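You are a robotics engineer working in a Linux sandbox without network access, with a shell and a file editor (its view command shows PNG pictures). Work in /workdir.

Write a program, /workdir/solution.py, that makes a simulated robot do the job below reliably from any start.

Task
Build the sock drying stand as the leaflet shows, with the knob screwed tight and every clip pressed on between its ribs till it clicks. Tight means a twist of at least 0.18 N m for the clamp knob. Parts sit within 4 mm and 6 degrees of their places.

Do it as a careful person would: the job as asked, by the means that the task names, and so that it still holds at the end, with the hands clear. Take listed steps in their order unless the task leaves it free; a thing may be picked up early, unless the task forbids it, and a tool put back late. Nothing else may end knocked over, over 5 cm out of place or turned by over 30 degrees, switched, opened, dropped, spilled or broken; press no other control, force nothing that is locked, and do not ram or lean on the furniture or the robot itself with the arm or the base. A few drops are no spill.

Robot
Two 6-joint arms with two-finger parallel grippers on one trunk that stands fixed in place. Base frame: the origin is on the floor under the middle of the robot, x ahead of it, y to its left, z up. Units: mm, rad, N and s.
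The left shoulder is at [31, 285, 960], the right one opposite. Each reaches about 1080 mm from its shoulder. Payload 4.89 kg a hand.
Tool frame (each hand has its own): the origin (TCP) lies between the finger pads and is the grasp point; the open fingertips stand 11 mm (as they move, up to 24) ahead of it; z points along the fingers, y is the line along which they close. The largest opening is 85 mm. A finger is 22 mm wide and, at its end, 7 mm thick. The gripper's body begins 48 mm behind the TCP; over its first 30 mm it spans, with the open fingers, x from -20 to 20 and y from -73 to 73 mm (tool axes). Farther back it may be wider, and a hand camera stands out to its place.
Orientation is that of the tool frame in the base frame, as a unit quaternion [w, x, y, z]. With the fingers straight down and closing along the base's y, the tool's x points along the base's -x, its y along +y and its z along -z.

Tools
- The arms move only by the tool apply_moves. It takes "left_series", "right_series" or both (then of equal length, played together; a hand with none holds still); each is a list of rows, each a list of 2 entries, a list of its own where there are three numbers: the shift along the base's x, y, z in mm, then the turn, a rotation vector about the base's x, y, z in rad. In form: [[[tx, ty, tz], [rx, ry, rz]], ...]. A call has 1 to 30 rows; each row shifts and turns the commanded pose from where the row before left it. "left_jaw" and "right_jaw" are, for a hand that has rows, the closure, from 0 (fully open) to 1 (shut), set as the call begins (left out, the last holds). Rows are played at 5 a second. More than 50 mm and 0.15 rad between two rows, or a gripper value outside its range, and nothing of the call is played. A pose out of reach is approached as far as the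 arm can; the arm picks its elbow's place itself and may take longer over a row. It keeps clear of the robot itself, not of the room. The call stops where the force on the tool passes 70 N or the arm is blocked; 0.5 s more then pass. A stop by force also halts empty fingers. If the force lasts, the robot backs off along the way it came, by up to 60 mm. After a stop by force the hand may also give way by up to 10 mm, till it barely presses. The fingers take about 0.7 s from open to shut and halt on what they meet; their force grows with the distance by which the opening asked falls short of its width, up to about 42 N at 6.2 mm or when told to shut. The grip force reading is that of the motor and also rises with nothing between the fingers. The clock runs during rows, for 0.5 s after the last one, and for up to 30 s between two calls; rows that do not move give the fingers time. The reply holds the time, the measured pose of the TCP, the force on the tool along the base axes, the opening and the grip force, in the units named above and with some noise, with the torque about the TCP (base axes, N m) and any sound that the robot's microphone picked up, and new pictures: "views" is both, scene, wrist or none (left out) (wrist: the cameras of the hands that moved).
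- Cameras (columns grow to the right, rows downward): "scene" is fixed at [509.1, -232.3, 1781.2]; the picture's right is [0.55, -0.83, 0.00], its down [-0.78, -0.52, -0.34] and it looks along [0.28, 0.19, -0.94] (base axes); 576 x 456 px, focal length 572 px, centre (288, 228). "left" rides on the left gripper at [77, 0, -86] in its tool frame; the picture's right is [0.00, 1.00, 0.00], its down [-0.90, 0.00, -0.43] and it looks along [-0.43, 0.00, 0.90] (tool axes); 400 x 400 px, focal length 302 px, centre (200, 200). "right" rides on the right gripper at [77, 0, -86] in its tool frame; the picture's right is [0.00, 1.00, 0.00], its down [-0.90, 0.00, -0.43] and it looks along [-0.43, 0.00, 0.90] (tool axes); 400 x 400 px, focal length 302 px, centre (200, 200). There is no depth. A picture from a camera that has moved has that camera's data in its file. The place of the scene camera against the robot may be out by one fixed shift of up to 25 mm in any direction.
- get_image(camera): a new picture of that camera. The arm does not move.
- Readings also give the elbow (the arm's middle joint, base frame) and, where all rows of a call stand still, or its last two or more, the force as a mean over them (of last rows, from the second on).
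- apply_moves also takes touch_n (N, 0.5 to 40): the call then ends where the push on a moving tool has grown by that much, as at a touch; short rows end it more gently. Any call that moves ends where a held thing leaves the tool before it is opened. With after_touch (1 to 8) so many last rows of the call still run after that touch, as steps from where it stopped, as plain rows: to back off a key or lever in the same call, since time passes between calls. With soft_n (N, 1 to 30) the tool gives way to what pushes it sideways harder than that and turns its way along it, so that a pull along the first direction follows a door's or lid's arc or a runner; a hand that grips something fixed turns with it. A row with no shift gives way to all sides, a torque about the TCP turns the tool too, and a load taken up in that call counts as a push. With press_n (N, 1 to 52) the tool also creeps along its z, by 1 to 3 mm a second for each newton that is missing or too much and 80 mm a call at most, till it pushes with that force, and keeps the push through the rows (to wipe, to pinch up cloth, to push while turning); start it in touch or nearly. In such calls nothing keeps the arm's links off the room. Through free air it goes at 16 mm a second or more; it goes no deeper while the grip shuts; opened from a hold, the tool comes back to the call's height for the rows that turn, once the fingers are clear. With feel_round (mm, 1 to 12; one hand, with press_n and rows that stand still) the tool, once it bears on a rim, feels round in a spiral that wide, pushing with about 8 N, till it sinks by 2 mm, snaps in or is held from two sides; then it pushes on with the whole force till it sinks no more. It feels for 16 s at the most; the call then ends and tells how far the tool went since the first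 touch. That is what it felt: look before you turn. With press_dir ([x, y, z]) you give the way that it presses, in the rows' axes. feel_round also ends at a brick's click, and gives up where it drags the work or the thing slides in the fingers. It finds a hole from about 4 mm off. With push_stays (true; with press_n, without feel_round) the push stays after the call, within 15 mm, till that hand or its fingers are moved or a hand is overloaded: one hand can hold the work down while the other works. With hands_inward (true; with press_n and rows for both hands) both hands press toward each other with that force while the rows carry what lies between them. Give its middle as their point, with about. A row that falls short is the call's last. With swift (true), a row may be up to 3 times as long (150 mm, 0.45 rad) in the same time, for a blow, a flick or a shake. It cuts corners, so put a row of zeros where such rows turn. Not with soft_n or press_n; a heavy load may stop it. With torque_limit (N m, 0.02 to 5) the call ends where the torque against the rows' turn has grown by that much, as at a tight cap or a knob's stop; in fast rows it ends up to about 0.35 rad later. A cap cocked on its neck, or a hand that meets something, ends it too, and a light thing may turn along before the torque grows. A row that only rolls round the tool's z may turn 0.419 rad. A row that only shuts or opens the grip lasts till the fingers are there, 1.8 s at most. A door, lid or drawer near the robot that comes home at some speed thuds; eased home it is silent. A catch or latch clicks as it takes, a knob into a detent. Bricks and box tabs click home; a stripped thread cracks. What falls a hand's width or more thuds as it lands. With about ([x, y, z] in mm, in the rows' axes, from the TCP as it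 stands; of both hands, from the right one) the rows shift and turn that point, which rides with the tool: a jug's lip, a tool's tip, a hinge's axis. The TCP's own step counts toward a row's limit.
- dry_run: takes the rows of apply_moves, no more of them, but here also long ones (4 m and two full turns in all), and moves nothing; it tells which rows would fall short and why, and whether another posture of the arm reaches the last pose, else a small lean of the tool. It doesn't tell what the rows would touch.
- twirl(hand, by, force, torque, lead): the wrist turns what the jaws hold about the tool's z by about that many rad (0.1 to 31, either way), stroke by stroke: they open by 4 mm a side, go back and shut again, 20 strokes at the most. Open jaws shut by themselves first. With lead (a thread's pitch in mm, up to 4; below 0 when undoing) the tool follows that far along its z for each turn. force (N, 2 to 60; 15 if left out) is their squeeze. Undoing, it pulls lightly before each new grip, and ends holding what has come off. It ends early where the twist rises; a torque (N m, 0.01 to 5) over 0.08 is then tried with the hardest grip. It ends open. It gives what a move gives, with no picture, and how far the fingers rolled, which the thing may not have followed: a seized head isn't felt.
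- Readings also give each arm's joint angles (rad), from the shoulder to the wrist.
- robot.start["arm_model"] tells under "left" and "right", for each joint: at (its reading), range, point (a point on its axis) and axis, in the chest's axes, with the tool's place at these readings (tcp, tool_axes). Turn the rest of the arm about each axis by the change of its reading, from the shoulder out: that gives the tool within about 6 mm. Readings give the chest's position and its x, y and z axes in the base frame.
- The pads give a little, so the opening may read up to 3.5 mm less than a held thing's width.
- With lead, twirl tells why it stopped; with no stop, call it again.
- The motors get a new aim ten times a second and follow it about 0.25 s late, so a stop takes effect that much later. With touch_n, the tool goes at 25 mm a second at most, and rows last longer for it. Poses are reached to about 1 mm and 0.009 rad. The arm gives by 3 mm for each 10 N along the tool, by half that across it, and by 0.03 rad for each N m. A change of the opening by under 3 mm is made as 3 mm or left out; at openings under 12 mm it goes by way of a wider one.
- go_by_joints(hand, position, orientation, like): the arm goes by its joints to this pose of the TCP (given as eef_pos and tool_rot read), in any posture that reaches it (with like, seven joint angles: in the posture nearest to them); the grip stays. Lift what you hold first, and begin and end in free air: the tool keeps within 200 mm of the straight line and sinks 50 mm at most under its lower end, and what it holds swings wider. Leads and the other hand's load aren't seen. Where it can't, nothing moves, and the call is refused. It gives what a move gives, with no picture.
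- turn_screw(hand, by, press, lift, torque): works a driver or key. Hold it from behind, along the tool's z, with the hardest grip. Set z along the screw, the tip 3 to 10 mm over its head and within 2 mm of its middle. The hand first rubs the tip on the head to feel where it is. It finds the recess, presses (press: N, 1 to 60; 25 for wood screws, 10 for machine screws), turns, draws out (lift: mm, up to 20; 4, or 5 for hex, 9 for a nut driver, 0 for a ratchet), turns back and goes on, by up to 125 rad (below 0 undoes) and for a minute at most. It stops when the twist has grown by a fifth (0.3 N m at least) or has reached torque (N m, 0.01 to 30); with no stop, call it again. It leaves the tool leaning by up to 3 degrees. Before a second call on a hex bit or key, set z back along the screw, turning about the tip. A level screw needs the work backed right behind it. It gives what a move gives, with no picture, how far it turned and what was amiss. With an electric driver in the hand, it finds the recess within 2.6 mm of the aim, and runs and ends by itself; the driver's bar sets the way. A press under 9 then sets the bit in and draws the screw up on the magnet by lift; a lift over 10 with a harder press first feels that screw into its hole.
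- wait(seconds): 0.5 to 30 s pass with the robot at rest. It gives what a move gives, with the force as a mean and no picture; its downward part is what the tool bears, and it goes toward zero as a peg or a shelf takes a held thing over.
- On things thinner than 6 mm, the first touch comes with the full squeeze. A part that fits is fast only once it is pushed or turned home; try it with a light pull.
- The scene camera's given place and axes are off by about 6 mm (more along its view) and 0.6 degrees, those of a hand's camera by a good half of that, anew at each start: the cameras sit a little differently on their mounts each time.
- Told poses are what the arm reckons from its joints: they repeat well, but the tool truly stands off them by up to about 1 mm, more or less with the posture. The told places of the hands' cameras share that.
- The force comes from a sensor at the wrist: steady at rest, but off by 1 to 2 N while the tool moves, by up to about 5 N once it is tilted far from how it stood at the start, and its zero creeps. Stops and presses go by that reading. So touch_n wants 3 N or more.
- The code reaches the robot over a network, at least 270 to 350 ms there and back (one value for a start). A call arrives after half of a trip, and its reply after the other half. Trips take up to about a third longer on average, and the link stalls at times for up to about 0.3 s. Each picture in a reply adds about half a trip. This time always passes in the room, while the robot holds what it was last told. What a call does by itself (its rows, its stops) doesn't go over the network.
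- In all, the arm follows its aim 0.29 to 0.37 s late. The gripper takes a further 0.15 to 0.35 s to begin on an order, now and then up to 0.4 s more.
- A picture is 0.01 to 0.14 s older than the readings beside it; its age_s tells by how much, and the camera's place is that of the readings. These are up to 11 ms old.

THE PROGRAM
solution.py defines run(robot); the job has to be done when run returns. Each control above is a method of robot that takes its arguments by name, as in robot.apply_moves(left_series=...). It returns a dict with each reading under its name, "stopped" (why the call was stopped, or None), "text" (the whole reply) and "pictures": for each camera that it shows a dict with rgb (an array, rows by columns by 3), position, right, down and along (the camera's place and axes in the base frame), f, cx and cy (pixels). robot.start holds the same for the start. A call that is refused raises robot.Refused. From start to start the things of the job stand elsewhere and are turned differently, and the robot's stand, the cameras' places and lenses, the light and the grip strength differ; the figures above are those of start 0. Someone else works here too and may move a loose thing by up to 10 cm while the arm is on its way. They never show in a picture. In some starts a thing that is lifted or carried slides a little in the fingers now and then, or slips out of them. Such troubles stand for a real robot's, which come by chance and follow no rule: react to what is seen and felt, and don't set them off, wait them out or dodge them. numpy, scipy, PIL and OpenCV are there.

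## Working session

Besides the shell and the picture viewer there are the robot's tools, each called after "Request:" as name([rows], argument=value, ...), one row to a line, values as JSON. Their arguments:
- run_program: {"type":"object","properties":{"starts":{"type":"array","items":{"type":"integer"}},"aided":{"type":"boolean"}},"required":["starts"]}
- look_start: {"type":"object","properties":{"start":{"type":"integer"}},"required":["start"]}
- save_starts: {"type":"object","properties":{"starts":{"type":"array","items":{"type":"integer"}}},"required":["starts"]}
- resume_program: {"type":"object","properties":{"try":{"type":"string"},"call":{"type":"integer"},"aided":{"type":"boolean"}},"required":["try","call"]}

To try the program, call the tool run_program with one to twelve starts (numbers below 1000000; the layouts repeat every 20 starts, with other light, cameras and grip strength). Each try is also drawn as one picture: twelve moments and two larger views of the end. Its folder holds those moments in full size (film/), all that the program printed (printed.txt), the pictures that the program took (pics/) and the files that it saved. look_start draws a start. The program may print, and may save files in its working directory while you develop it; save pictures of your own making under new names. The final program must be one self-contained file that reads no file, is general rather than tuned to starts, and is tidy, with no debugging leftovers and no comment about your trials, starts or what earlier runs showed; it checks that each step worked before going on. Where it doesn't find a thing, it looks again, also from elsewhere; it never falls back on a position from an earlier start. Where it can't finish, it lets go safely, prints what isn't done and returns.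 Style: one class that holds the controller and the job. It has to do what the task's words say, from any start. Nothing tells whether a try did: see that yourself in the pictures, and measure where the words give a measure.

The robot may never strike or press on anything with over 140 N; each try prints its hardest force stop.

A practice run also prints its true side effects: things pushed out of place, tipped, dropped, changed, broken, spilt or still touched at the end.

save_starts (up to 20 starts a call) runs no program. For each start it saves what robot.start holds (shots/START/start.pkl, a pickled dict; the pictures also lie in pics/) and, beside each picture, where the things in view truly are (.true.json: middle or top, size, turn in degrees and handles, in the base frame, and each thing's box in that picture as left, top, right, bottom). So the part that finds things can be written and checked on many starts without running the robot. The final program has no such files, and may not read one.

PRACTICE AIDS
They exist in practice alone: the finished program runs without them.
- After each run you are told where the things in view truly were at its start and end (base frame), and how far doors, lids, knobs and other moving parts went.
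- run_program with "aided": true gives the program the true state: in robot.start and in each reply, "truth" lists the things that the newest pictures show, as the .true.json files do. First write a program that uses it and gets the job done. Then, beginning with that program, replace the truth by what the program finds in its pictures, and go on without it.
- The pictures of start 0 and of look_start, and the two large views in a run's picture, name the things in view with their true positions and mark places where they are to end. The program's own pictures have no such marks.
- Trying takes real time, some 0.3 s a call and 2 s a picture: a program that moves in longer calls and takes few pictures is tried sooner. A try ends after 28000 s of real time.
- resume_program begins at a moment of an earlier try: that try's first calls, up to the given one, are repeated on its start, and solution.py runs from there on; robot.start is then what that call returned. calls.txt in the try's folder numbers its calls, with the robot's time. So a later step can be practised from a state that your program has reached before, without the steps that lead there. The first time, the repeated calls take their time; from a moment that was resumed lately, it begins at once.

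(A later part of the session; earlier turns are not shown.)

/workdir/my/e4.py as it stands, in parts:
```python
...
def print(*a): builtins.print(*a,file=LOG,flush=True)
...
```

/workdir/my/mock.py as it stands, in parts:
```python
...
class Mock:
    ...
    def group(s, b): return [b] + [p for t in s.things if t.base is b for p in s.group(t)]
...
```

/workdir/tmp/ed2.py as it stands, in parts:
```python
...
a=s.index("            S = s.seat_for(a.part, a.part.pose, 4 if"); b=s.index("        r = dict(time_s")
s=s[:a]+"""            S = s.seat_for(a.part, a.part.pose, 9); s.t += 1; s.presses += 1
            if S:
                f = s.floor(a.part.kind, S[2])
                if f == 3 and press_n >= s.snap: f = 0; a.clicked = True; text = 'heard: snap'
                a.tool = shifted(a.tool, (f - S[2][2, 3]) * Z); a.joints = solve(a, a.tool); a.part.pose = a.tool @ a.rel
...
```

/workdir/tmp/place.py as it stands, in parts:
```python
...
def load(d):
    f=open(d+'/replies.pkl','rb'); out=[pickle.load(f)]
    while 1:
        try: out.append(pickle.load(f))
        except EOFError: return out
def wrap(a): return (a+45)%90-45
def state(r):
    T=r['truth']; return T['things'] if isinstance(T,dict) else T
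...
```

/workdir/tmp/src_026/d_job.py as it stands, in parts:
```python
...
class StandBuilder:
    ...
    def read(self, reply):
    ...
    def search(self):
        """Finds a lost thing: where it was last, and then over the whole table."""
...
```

View /workdir/runs/026_start500/film.png

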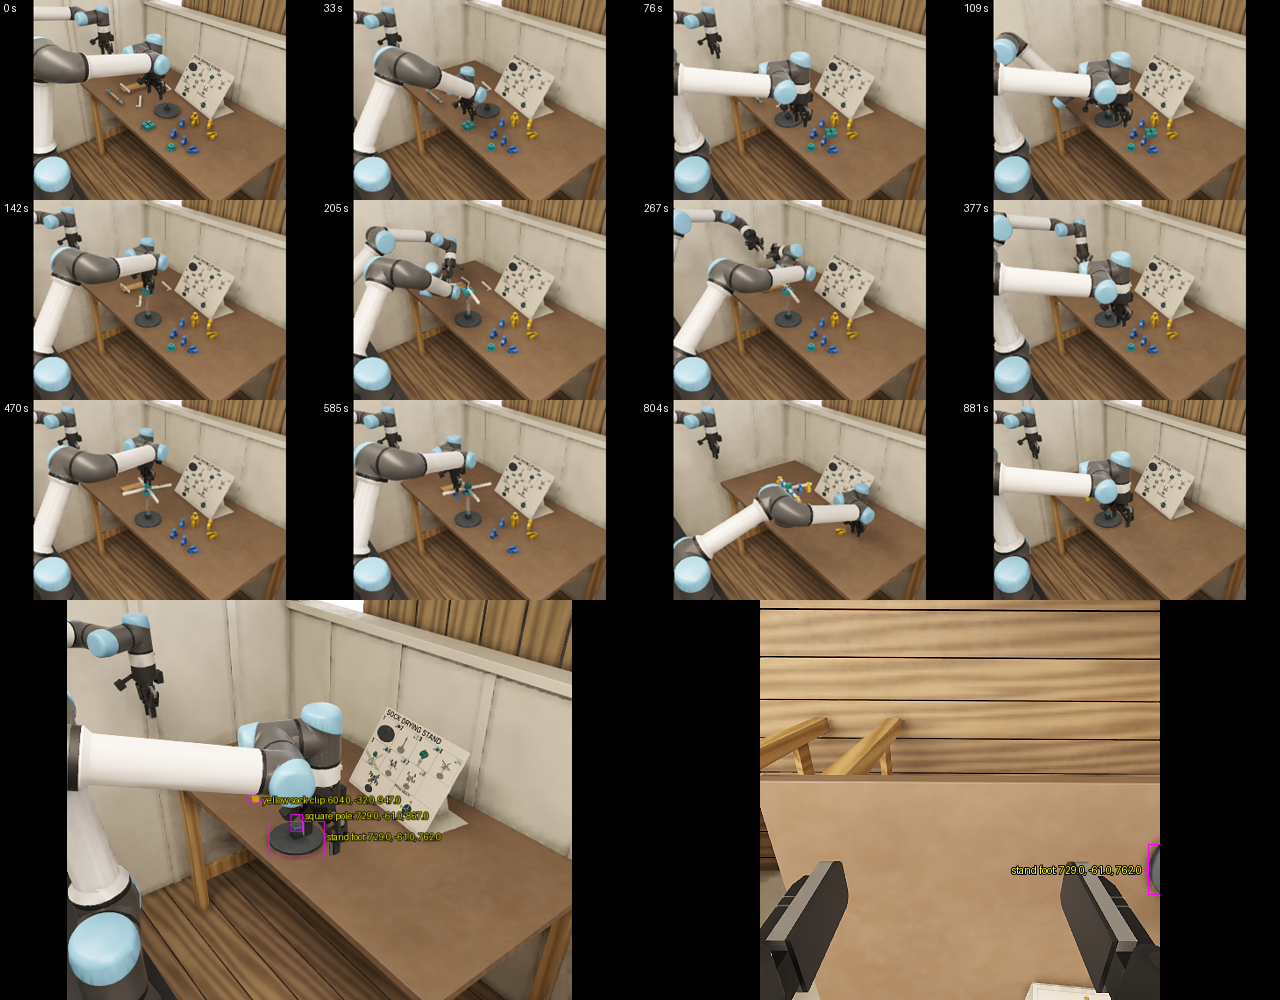

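View /workdir/runs/026_start508/film.png

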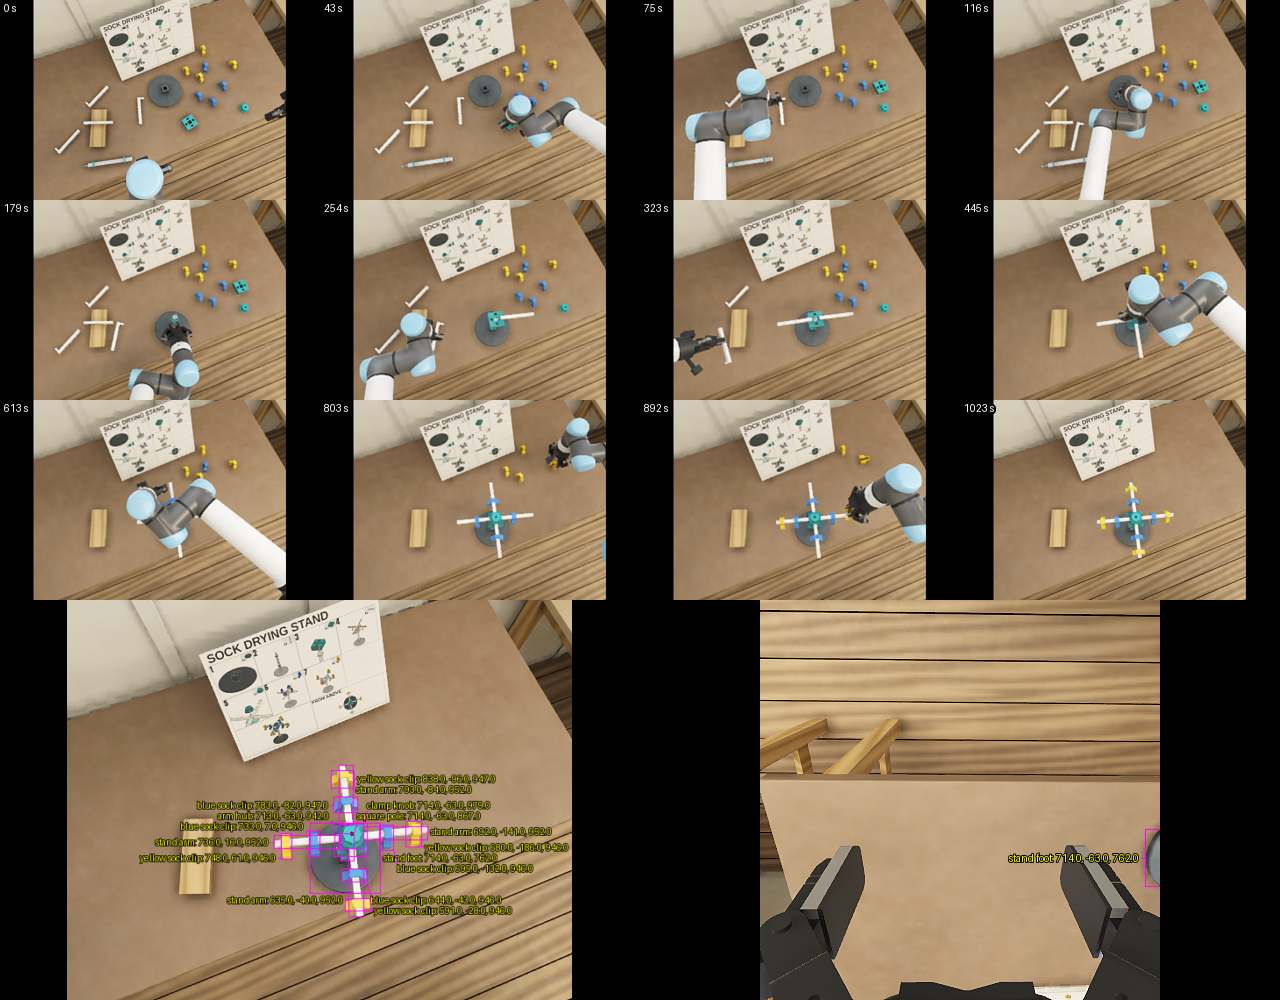

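```bash
cd /workdir && export OPENBLAS_NUM_THREADS=1
python - <<'E'
import glob,cv2,numpy as np
ims=[]
for s in (500,508,509):
    f=sorted(glob.glob(f'runs/026_start{s}/pics/*.png'))[-1]; print(f); ims.append(cv2.resize(cv2.imread(f),None,fx=1.2,fy=1.2))
cv2.imwrite('tmp/a.png',np.hstack(ims))
E
cat > tmp/pl9.py <<'E'
import sys,glob,re,numpy as np
runs=sys.argv[1:]; sys.argv=sys.argv[:1]
exec(open('tmp/place.py').read().split('for run in')[0])
R=[]
for d in [d for run in runs for d in sorted(glob.glob(f'runs/{run}_start*'))]:
    rs=load(d); L=open(d+'/log.txt').read().split('\n')
    if not any(l.startswith('inspect') for l in L): continue
    r=[r for r in rs if r.get('truth')][-1]; T=state(r); foot=next((t for t in T if 'foot' in t['name']),None)
    Y=[t for t in T if 'yellow' in t['name']]
    if not foot or len(Y)<4: continue
    c=np.mean([t['centre'] for t in Y],0); true=np.mean([wrap(np.degrees(np.arctan2(t['centre'][1]-c[1],t['centre'][0]-c[0]))) for t in Y])
    E=L[next(i for i,l in enumerate(L) if l.startswith('END')):]
    H=lambda k:[wrap(float(re.search(r'hd(\S+)',l).group(1))) for l in E if l.startswith('   '+k+' ')]
    i=next(k for k,l in enumerate(L) if l.startswith('tighten')); j=next(k for k in range(i,len(L)) if 'stroke' in L[k] and 'True' in L[k])
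    tz=[float(re.search(r'Tz(\S+)',l).group(1)) for l in L[j-5:j] if 'Tz' in l]
    R.append(np.mean(H('arm'))-true)
    print(d[5:],'arms seen %.1f true %.1f | foot seen %.1f true %.0f |'%(np.mean(H('arm')),true,H('foot')[0],wrap(foot['yaw'])),tz)
print(np.mean(R).round(2),np.std(R).round(2))
E
python tmp/pl9.py 021 023 024 025 | cut -c1-130
```

```text
runs/026_start500/pics/329_right.png
runs/026_start508/pics/379_right.png
runs/026_start509/pics/381_right.png
021_start352 arms seen -14.0 true -14.0 | foot seen -12.9 true -14 | [0.06, 0.11, 0.12, 0.23, 0.3]
021_start353 arms seen -13.9 true -13.8 | foot seen -12.9 true -13 | [0.03, 0.04, 0.18, 0.24, 0.33]
021_start354 arms seen -14.7 true -14.3 | foot seen -13.5 true -13 | [0.21, 0.16, 0.15, 0.18, 0.32]
021_start355 arms seen -13.1 true -13.2 | foot seen -12.8 true -13 | [0.02, 0.07, 0.05, 0.2, 0.27]
021_start356 arms seen -14.2 true -14.2 | foot seen -13.5 true -14 | [0.25, 0.17, 0.17, 0.0, 0.38]
021_start357 arms seen -16.1 true -16.7 | foot seen -13.2 true -16 | [0.03, 0.02, 0.12, 0.24, 0.29]
021_start358 arms seen -13.3 true -13.8 | foot seen -12.7 true -13 | [0.04, 0.05, 0.11, 0.19, 0.29]
021_start359 arms seen -12.8 true -12.9 | foot seen -12.7 true -13 | [0.02, 0.04, 0.12, 0.25, 0.3]
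021_start360 arms seen -13.9 true -14.0 | foot seen -13.0 true -13 | [0.11, 0.14, 0.05, 0.23, 0.33]
021_start361 arms seen -14.5 true -14.8 | foot seen -13.0 true -13 | [0.08, 0.14, 0.2, 0.25, 0.37]
021_start363 arms seen -13.6 true -14.1 | foot seen -13.0 true -13 | [0.01, 0.03, 0.13, 0.21, 0.22]
021_start366 arms seen -14.0 true -14.2 | foot seen -12.9 true -13 | [0.09, 0.18, 0.11, 0.02, 0.33]
023_start412 arms seen -13.4 true -13.8 | foot seen -11.2 true -14 | [0.03, 0.08, 0.12, 0.25, 0.28]
023_start413 arms seen -13.2 true -13.3 | foot seen -12.7 true -13 | [0.06, 0.1, 0.11, 0.22, 0.28]
023_start414 arms seen -12.9 true -12.7 | foot seen -13.2 true -14 | [0.04, 0.07, 0.08, 0.14, 0.26]
023_start415 arms seen -14.2 true -14.4 | foot seen -13.3 true -13 | [0.06, 0.04, 0.1, 0.17, 0.3]
023_start416 arms seen -13.9 true -13.7 | foot seen -13.4 true -14 | [0.21, 0.18, 0.09, 0.24, 0.33]
023_start417 arms seen -13.2 true -13.5 | foot seen -12.9 true -13 | [0.05, 0.06, 0.13, 0.24, 0.3]
023_start418 arms seen -13.4 true -13.4 | foot seen -13.2 true -13 | [0.06, 0.1, 0.14, 0.25, 0.31]
023_start419 arms seen -13.0 true -13.0 | foot seen -13.1 true -13 | [0.03, 0.01, 0.09, 0.18, 0.24]
023_start420 arms seen -16.7 true -16.5 | foot seen -13.1 true -16 | [0.02, 0.01, 0.05, 0.25, 0.26]
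023_start421 arms seen -12.6 true -12.8 | foot seen -12.7 true -13 | [0.19, 0.17, 0.08, 0.24, 0.33]
023_start423 arms seen -12.6 true -12.7 | foot seen -13.0 true -13 | [0.02, 0.04, 0.15, 0.23, 0.31]
024_start412 arms seen -12.5 true -13.0 | foot seen -16.9 true -13 | [0.04, 0.05, 0.11, 0.17, 0.24]
024_start422 arms seen -11.5 true -11.8 | foot seen -12.7 true -13 | [0.01, 0.04, 0.16, 0.25, 0.32]
024_start424 arms seen -13.5 true -13.3 | foot seen -12.9 true -13 | [0.01, 0.01, 0.04, 0.2, 0.26]
024_start425 arms seen -12.7 true -13.0 | foot seen -12.7 true -13 | [-0.03, 0.04, 0.11, 0.2, 0.25]
024_start426 arms seen -13.5 true -13.6 | foot seen -13.1 true -13 | [0.01, 0.01, 0.12, 0.19, 0.27]
024_start427 arms seen -14.1 true -13.9 | foot seen -13.2 true -13 | [0.06, 0.11, 0.14, 0.24, 0.25]
024_start428 arms seen -16.1 true -16.8 | foot seen -13.2 true -17 | [0.2, 0.18, 0.09, 0.23, 0.31]
024_start429 arms seen -12.4 true -13.0 | foot seen -12.9 true -13 | [0.05, 0.06, 0.14, 0.2, 0.3]
024_start430 arms seen -13.3 true -13.7 | foot seen -12.9 true -13 | [0.02, 0.05, 0.17, 0.26, 0.26]
024_start431 arms seen -13.9 true -14.0 | foot seen -12.7 true -13 | [0.12, 0.2, 0.19, 0.22, 0.26]
024_start433 arms seen -13.5 true -13.7 | foot seen -13.3 true -13 | [0.06, 0.07, 0.16, 0.24, 0.3]
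024_start434 arms seen -13.5 true -13.9 | foot seen -13.6 true -14 | [0.0, 0.02, 0.02, 0.12, 0.29]
025_start435 arms seen -12.9 true -13.3 | foot seen -12.9 true -13 | [0.05, 0.08, 0.11, 0.15, 0.28]
025_start436 arms seen -13.4 true -13.8 | foot seen -13.0 true -13 | [0.15, 0.16, 0.06, 0.21, 0.29]
025_start437 arms seen -15.1 true -14.5 | foot seen -12.9 true -13 | [0.08, 0.14, 0.19, 0.25, 0.33]
025_start438 arms seen -13.4 true -13.4 | foot seen -12.7 true -13 | [0.13, 0.18, 0.04, 0.23, 0.39]
025_start439 arms seen -12.6 true -12.8 | foot seen -13.0 true -13 | [0.02, 0.05, 0.16, 0.2, 0.31]
025_start440 arms seen -14.1 true -14.4 | foot seen -13.0 true -14 | [0.04, 0.03, 0.05, 0.17, 0.29]
025_start441 arms seen -13.3 true -13.5 | foot seen -13.0 true -13 | [0.05, 0.05, 0.13, 0.16, 0.28]
025_start442 arms seen -13.1 true -13.5 | foot seen -13.2 true -13 | [0.04, 0.11, 0.12, 0.18, 0.27]
025_start443 arms seen -14.8 true -15.0 | foot seen -13.0 true -14 | [0.03, 0.08, 0.14, 0.01, 0.26]
025_start444 arms seen -12.6 true -12.8 | foot seen -12.7 true -13 | [0.04, 0.01, 0.02, 0.2, 0.32]
025_start445 arms seen -12.3 true -12.3 | foot seen -12.9 true -13 | [0.01, 0.03, 0.17, 0.21, 0.31]
025_start446 arms seen -12.9 true -13.1 | foot seen -12.7 true -13 | [0.18, 0.24, 0.17, 0.11, 0.28]
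0.17 0.27
```

View /workdir/tmp/a.png

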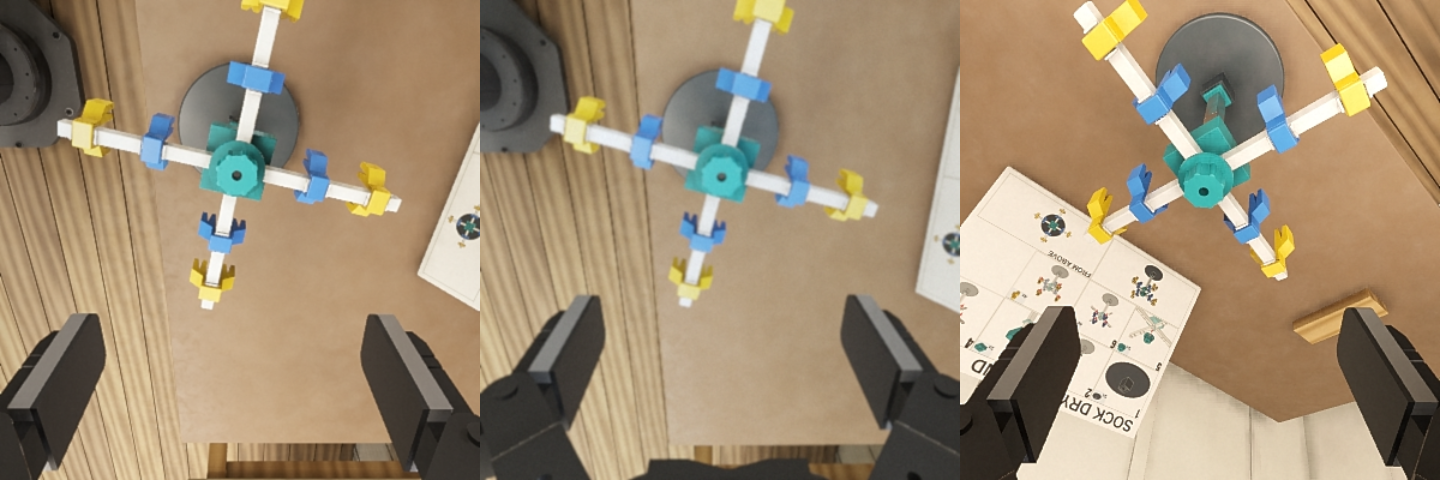

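```bash
cd /workdir && sed -n 17,51p src/d_job.py && sed -n '/    def look_at/,/    def second_look/p;/    def choose_site/,/    def out_of_the_way/p;/    def reach_in/,/    def rake/p' src/d_job.py && sed -n '/^HOLDS/,/^def grasps/p' src/c_plan.py | head -40
```

```text
def by_cost(options):
    return sorted(options, key=lambda option: option[0])


def matches(result):
    return result.weakest > 0.3 and result.share + result.weakest > 0.9


def between_pads(arm):
    return arm.tool @ pose((fingertip(arm.opening) - 8) * Z)


def station(arm, kind, at, grasp, things):
    """The poses in free air from which the open hand (back) and the laden one (above) reach a part's place."""
    tool = at @ grasp.pose
    back = way_out(arm, tool, -tool[:3, 2], 48, things + [make_thing(kind, at)], grasp.width + SLACK)
    for direction in () if back is None else (Z, -tool[:3, 2]):
        above = way_out(arm, tool, direction, 24, things, grasp.width, (kind, inverse(grasp.pose)))
        if above is not None:
            return Record(back=back, above=above)
    return None


def seat_station(arm, kind, at, grasp, things):
    """The same for a seat, which the part enters straight from above."""
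    tool, where = at @ grasp.pose, SEATS[kind]
    over = shifted(tool, where.rise * Z)
    aside = where.aside * (1 + 2 * max(tool[2, 0], 0))    # the more, the more the camera leans over the part
    above = shifted(over, -aside * unit(tool[:3, 0] * (1, 1, 0)))
    joints = solve(arm, straight(tool, over, 15) + [above], SPARE)
    if np.isnan(joints).any() or clearance(body(arm, joints, grasp.width), things, arm.neighbour).min() < 1:
        return None
    back = way_out(arm, tool, -tool[:3, 2], 48, things + [make_thing(kind, at)], grasp.width + SLACK)
    return None if back is None else Record(back=back, above=above)

    def look_at(self, point, distance, arms=None, drawback=lambda eye: 0):
        """A view of a point by whichever open hand gets to point at it most easily."""
        options = []
        for arm, tilt, swing, further in itertools.product(
                arms or self.arms, (0, 0.3, 0.6, 0.9), (0, 0.35, -0.35), (0, 80, 160)):
            outward = unit((point - arm.base) * (1, 1, 0))
            lean = turn(tilt * np.cross(outward, Z) + swing * outward)
            place = point + (distance + further) * lean[:, 2]
            tools = [pose(place, lean @ turn(k * QUARTER / 2 * Z) @ FINGERS_DOWN) for k in range(8)]
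            for tool, joints in zip(tools, solve(arm, tools, SPARE)):
                if not np.isnan(joints[0]):
                    cost = (3 * (tilt + abs(swing)) + further / 40 + (arm is not self.busy)
                            + apart(point, arm.base) / 300 + np.abs(joints - arm.joints).max() / 2
                            + drawback(placed(tool, CAMERA)) + 2 * self.whim())
                    options.append((cost, arm, tool, joints))
        for _, arm, tool, joints in by_cost(options):
            if clearance(body(arm, joints, ANY_OPENING), self.things, arm.neighbour, CRUISE)[0] > FREE:
                self.use(arm)
                return self.travel(arm, tool, 85)
        return None

    def second_look(self, first, part):
    def choose_site(self):
        """Picks a place for the stand that both hands reach all round, with the fewest parts to clear away."""
        foot = self.foot.pose
        outlines = [(thing.kind in SEATS, placed(thing.pose, part_points(thing.kind)))
                    for thing in without(self.things, self.foot)]
        options = []
        for point in box(np.arange(0, 101, 15) + max(self.area[0][0] + 75, 715), np.arange(-90, 61, 15), (TABLE,)):
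            cost = max(apart(point, arm.base) - 810 + 30 * arm.mirror[1] for arm in self.arms) / 20
            for movable, points in outlines:
                track = self.off_track(points, pose(point)).min()
                cost += max(track < 12, ramp(apart(points.mean(0), point), 210, 130)) if movable else 20 * (track < 15)
            options.append((cost, point))
        _, point = by_cost(options)[0]
        turned = (SITE_HEADING - heading_of(foot) + QUARTER / 2) % QUARTER - QUARTER / 2
        self.site = pose(point, (heading_of(foot) + turned) * Z)

    def out_of_the_way(self, part, at):
    def reach_in(self, arm, part, tool):
        """Lines the hand up behind a pose at a part and feels its way there.  Gives where it began."""
        behind = shifted(tool, -tool[:3, 2] * norm((tool - arm.tool)[:3, 3]))
        if np.isnan(solve(arm, [behind, tool])).any():
            raise RuntimeError(f"the {part.kind} lies out of reach")
        self.feel_along(arm, behind, tool)
        return behind

    def take(self, arm, part, grasp):
        """From a pose behind it, closes the fingers on a part."""
        tool = part.pose @ grasp.pose
        behind = self.reach_in(arm, part, tool)
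        if norm((arm.tool - tool)[:3, 3]) < 3:
            self.move(arm, opening=0)
            least, most = dict(foot=(-3.5, 7), arm=(-1.3, 1.3)).get(part.kind, (-3.5, 2.5))
            if least < arm.opening - grasp.width < most:
                offset = (inverse(tool) @ arm.tool)[:3, 3] * (1, 0, 1)
                arm.part, arm.grasp = part, Record(pose=grasp.pose @ pose(offset), width=grasp.width)
                part.clicked = False
                return
            self.in_vain.append(part.pose)
            self.move(arm, opening=grasp.width + SLACK)
        self.in_vain.append(tool)
        self.move(arm, straight(arm.tool, behind, 25))
        if not self.other(arm).part:
            self.doubt(tool[:3, 3], 45)
            self.lose(part)
        raise RuntimeError(f"the fingers did not get the {part.kind}")

    def release(self, arm):
        """Lets go and draws back along the fingers.  Gives the view from there."""
        opening, arm.part = arm.grasp.width + SLACK, None
        direction = -arm.tool[:3, 2]
        back = way_out(arm, arm.tool, direction, 48, self.things, opening, None, self.spheres(self.other(arm)), 0)
        way = straight(arm.tool, shifted(arm.tool, 60 * direction) if back is None else back, 20)
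        self.move(arm, opening=opening)
        return self.move(arm, way, still=2, look=True)

    def carry_out(self, plan):
        """Picks a part up, hands it over if need be, and seats it or sets it down."""
        arm, part = plan.arm, plan.part
        if part.kind == "pole" and plan.seat:
            self.see_socket(arm if plan.meeting is None else self.other(arm))
        stops = station(arm, part.kind, part.pose, plan.grasp, without(self.things, part))
        if not stops:
            raise RuntimeError(f"the way to the {part.kind} is barred")
        self.use(arm)
        before = part.pose
        self.see_lying(self.travel(arm, stops.back, plan.grasp.width + SLACK), part)
        if rows_needed([before, part.pose])[0] > 0.2:
            stops = station(arm, part.kind, part.pose, plan.grasp, without(self.things, part))
            if not stops:
                return
        self.take(arm, part, plan.grasp)
        lead = stops.above
        if plan.meeting is not None:
            arm, lead = self.hand_over(arm, plan, lead), None
        if plan.seat:
            self.seat_part(arm, plan.seat, lead)
        else:
            self.set_down(arm, plan.spot, lead)

    def rake(self, plan):
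HOLDS = dict(
    foot=[hold(axis, 32, (0, 0, 31), 10, limit=-15) for axis in (X, Y)],
    pole=[hold(axis, 16, (0, 0, z), 5, angles=angles, final=(40, 61), camera=-Z, cost=(z - 75) / 50 + more)
          for axis in (X, Y) for z in (75, 105, 135) for angles, more in (((0, 52), 0), ((52, 180), 0.6))],
    hub=[hold(axis, 58, (0, 0, 12), 5, final=(0, 31)) for axis in (X, Y)],
    arm=[hold(Y, 12, (28, 0, 7), 4.5, final=(0, 31), camera=-X, limit=-1.5, angles=(0, 70)),
         hold(Y, 12, (80, 0, 7), 4.5, cost=1), hold(Z, 14, (80, 0, 7), 5), hold(Z, 14, (22, 0, 7), 5, cost=1),
         hold(Y, 12, (120, 0, 7), 4.5, cost=3), hold(Z, 14, (131, 0, 7), 5, cost=4),
         hold(X, 8, (0, 0, -8), 4, toward=Z, angles=(40, 50), cost=3)],
    knob=[way for axis in drum(1, (0,), 16)[1:8:2] for way in (
        hold(axis, 34.5, (0, 0, 15), 8, angles=(0, 95), final=(0, 16), limit=-6.5),
        hold(axis, 46.5, (0, 0, 2), 6, toward=Z, angles=(0, 95), cost=2))],
    blue=CLIP_HOLDS, yellow=CLIP_HOLDS)


def grasps(kind, at, floor):
```

```bash
cd /workdir && cmp solution.py tmp/final_026.py && echo same && wc -l solution.py src/*.py && ls | head -40 && ls tmp | head -100
```

```text
same
  2041 solution.py
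   213 src/a_geom.py
   484 src/b_vision.py
   363 src/c_plan.py
   981 src/d_job.py
  4082 total
__pycache__
build.sh
my
pics
runs
shots
solution.py
src
start0
tmp
a.png
areas.py
b.png
b343.py
c0.txt
c1.py
c1.txt
cal1.py
cal2.py
clean.py
clips.py
clips2.py
clk.py
cmd1.py
colour.pkl
dbg.py
dbg2.py
e.py
e1.py
e2.py
e3.py
e4.py
e5.py
e6.py
e7.py
e8.py
ed.py
ed1.py
ed2.py
ed3.py
ed4.py
ed5.py
ed6.py
ed7.py
ed8.py
ed9.py
feat.pkl
final_022.py
final_026.py
foot1.py
foot2.py
foot3.py
foot4.py
h422.py
h422b.py
heldO.pkl
hf.py
hs.py
hyparm.pkl
hypblue.pkl
hyphub.pkl
hypknob.pkl
hyppole.pkl
hypyellow.pkl
k.py
k2.py
m026.py
m0_0
m0_1
m0_11
m0_2
m0_3
m12_0
m12_1
m12_2
m12_20
m12_3
m12_4
m14_0
m14_1
m14_2
m14_21
m17_0
m17_1
m17_2
m17_22
m1_0
m1_1
m1_12
m1_2
m1_3
m1_4
m2_0
m2_1
m2_13
m2_2
m3_0
m3_1
m3_14
m3_2
m3_3
m3_4
m4_0
m4_1
m4_15
m4_2
m5_0
m5_1
m5_16
m5_2
```

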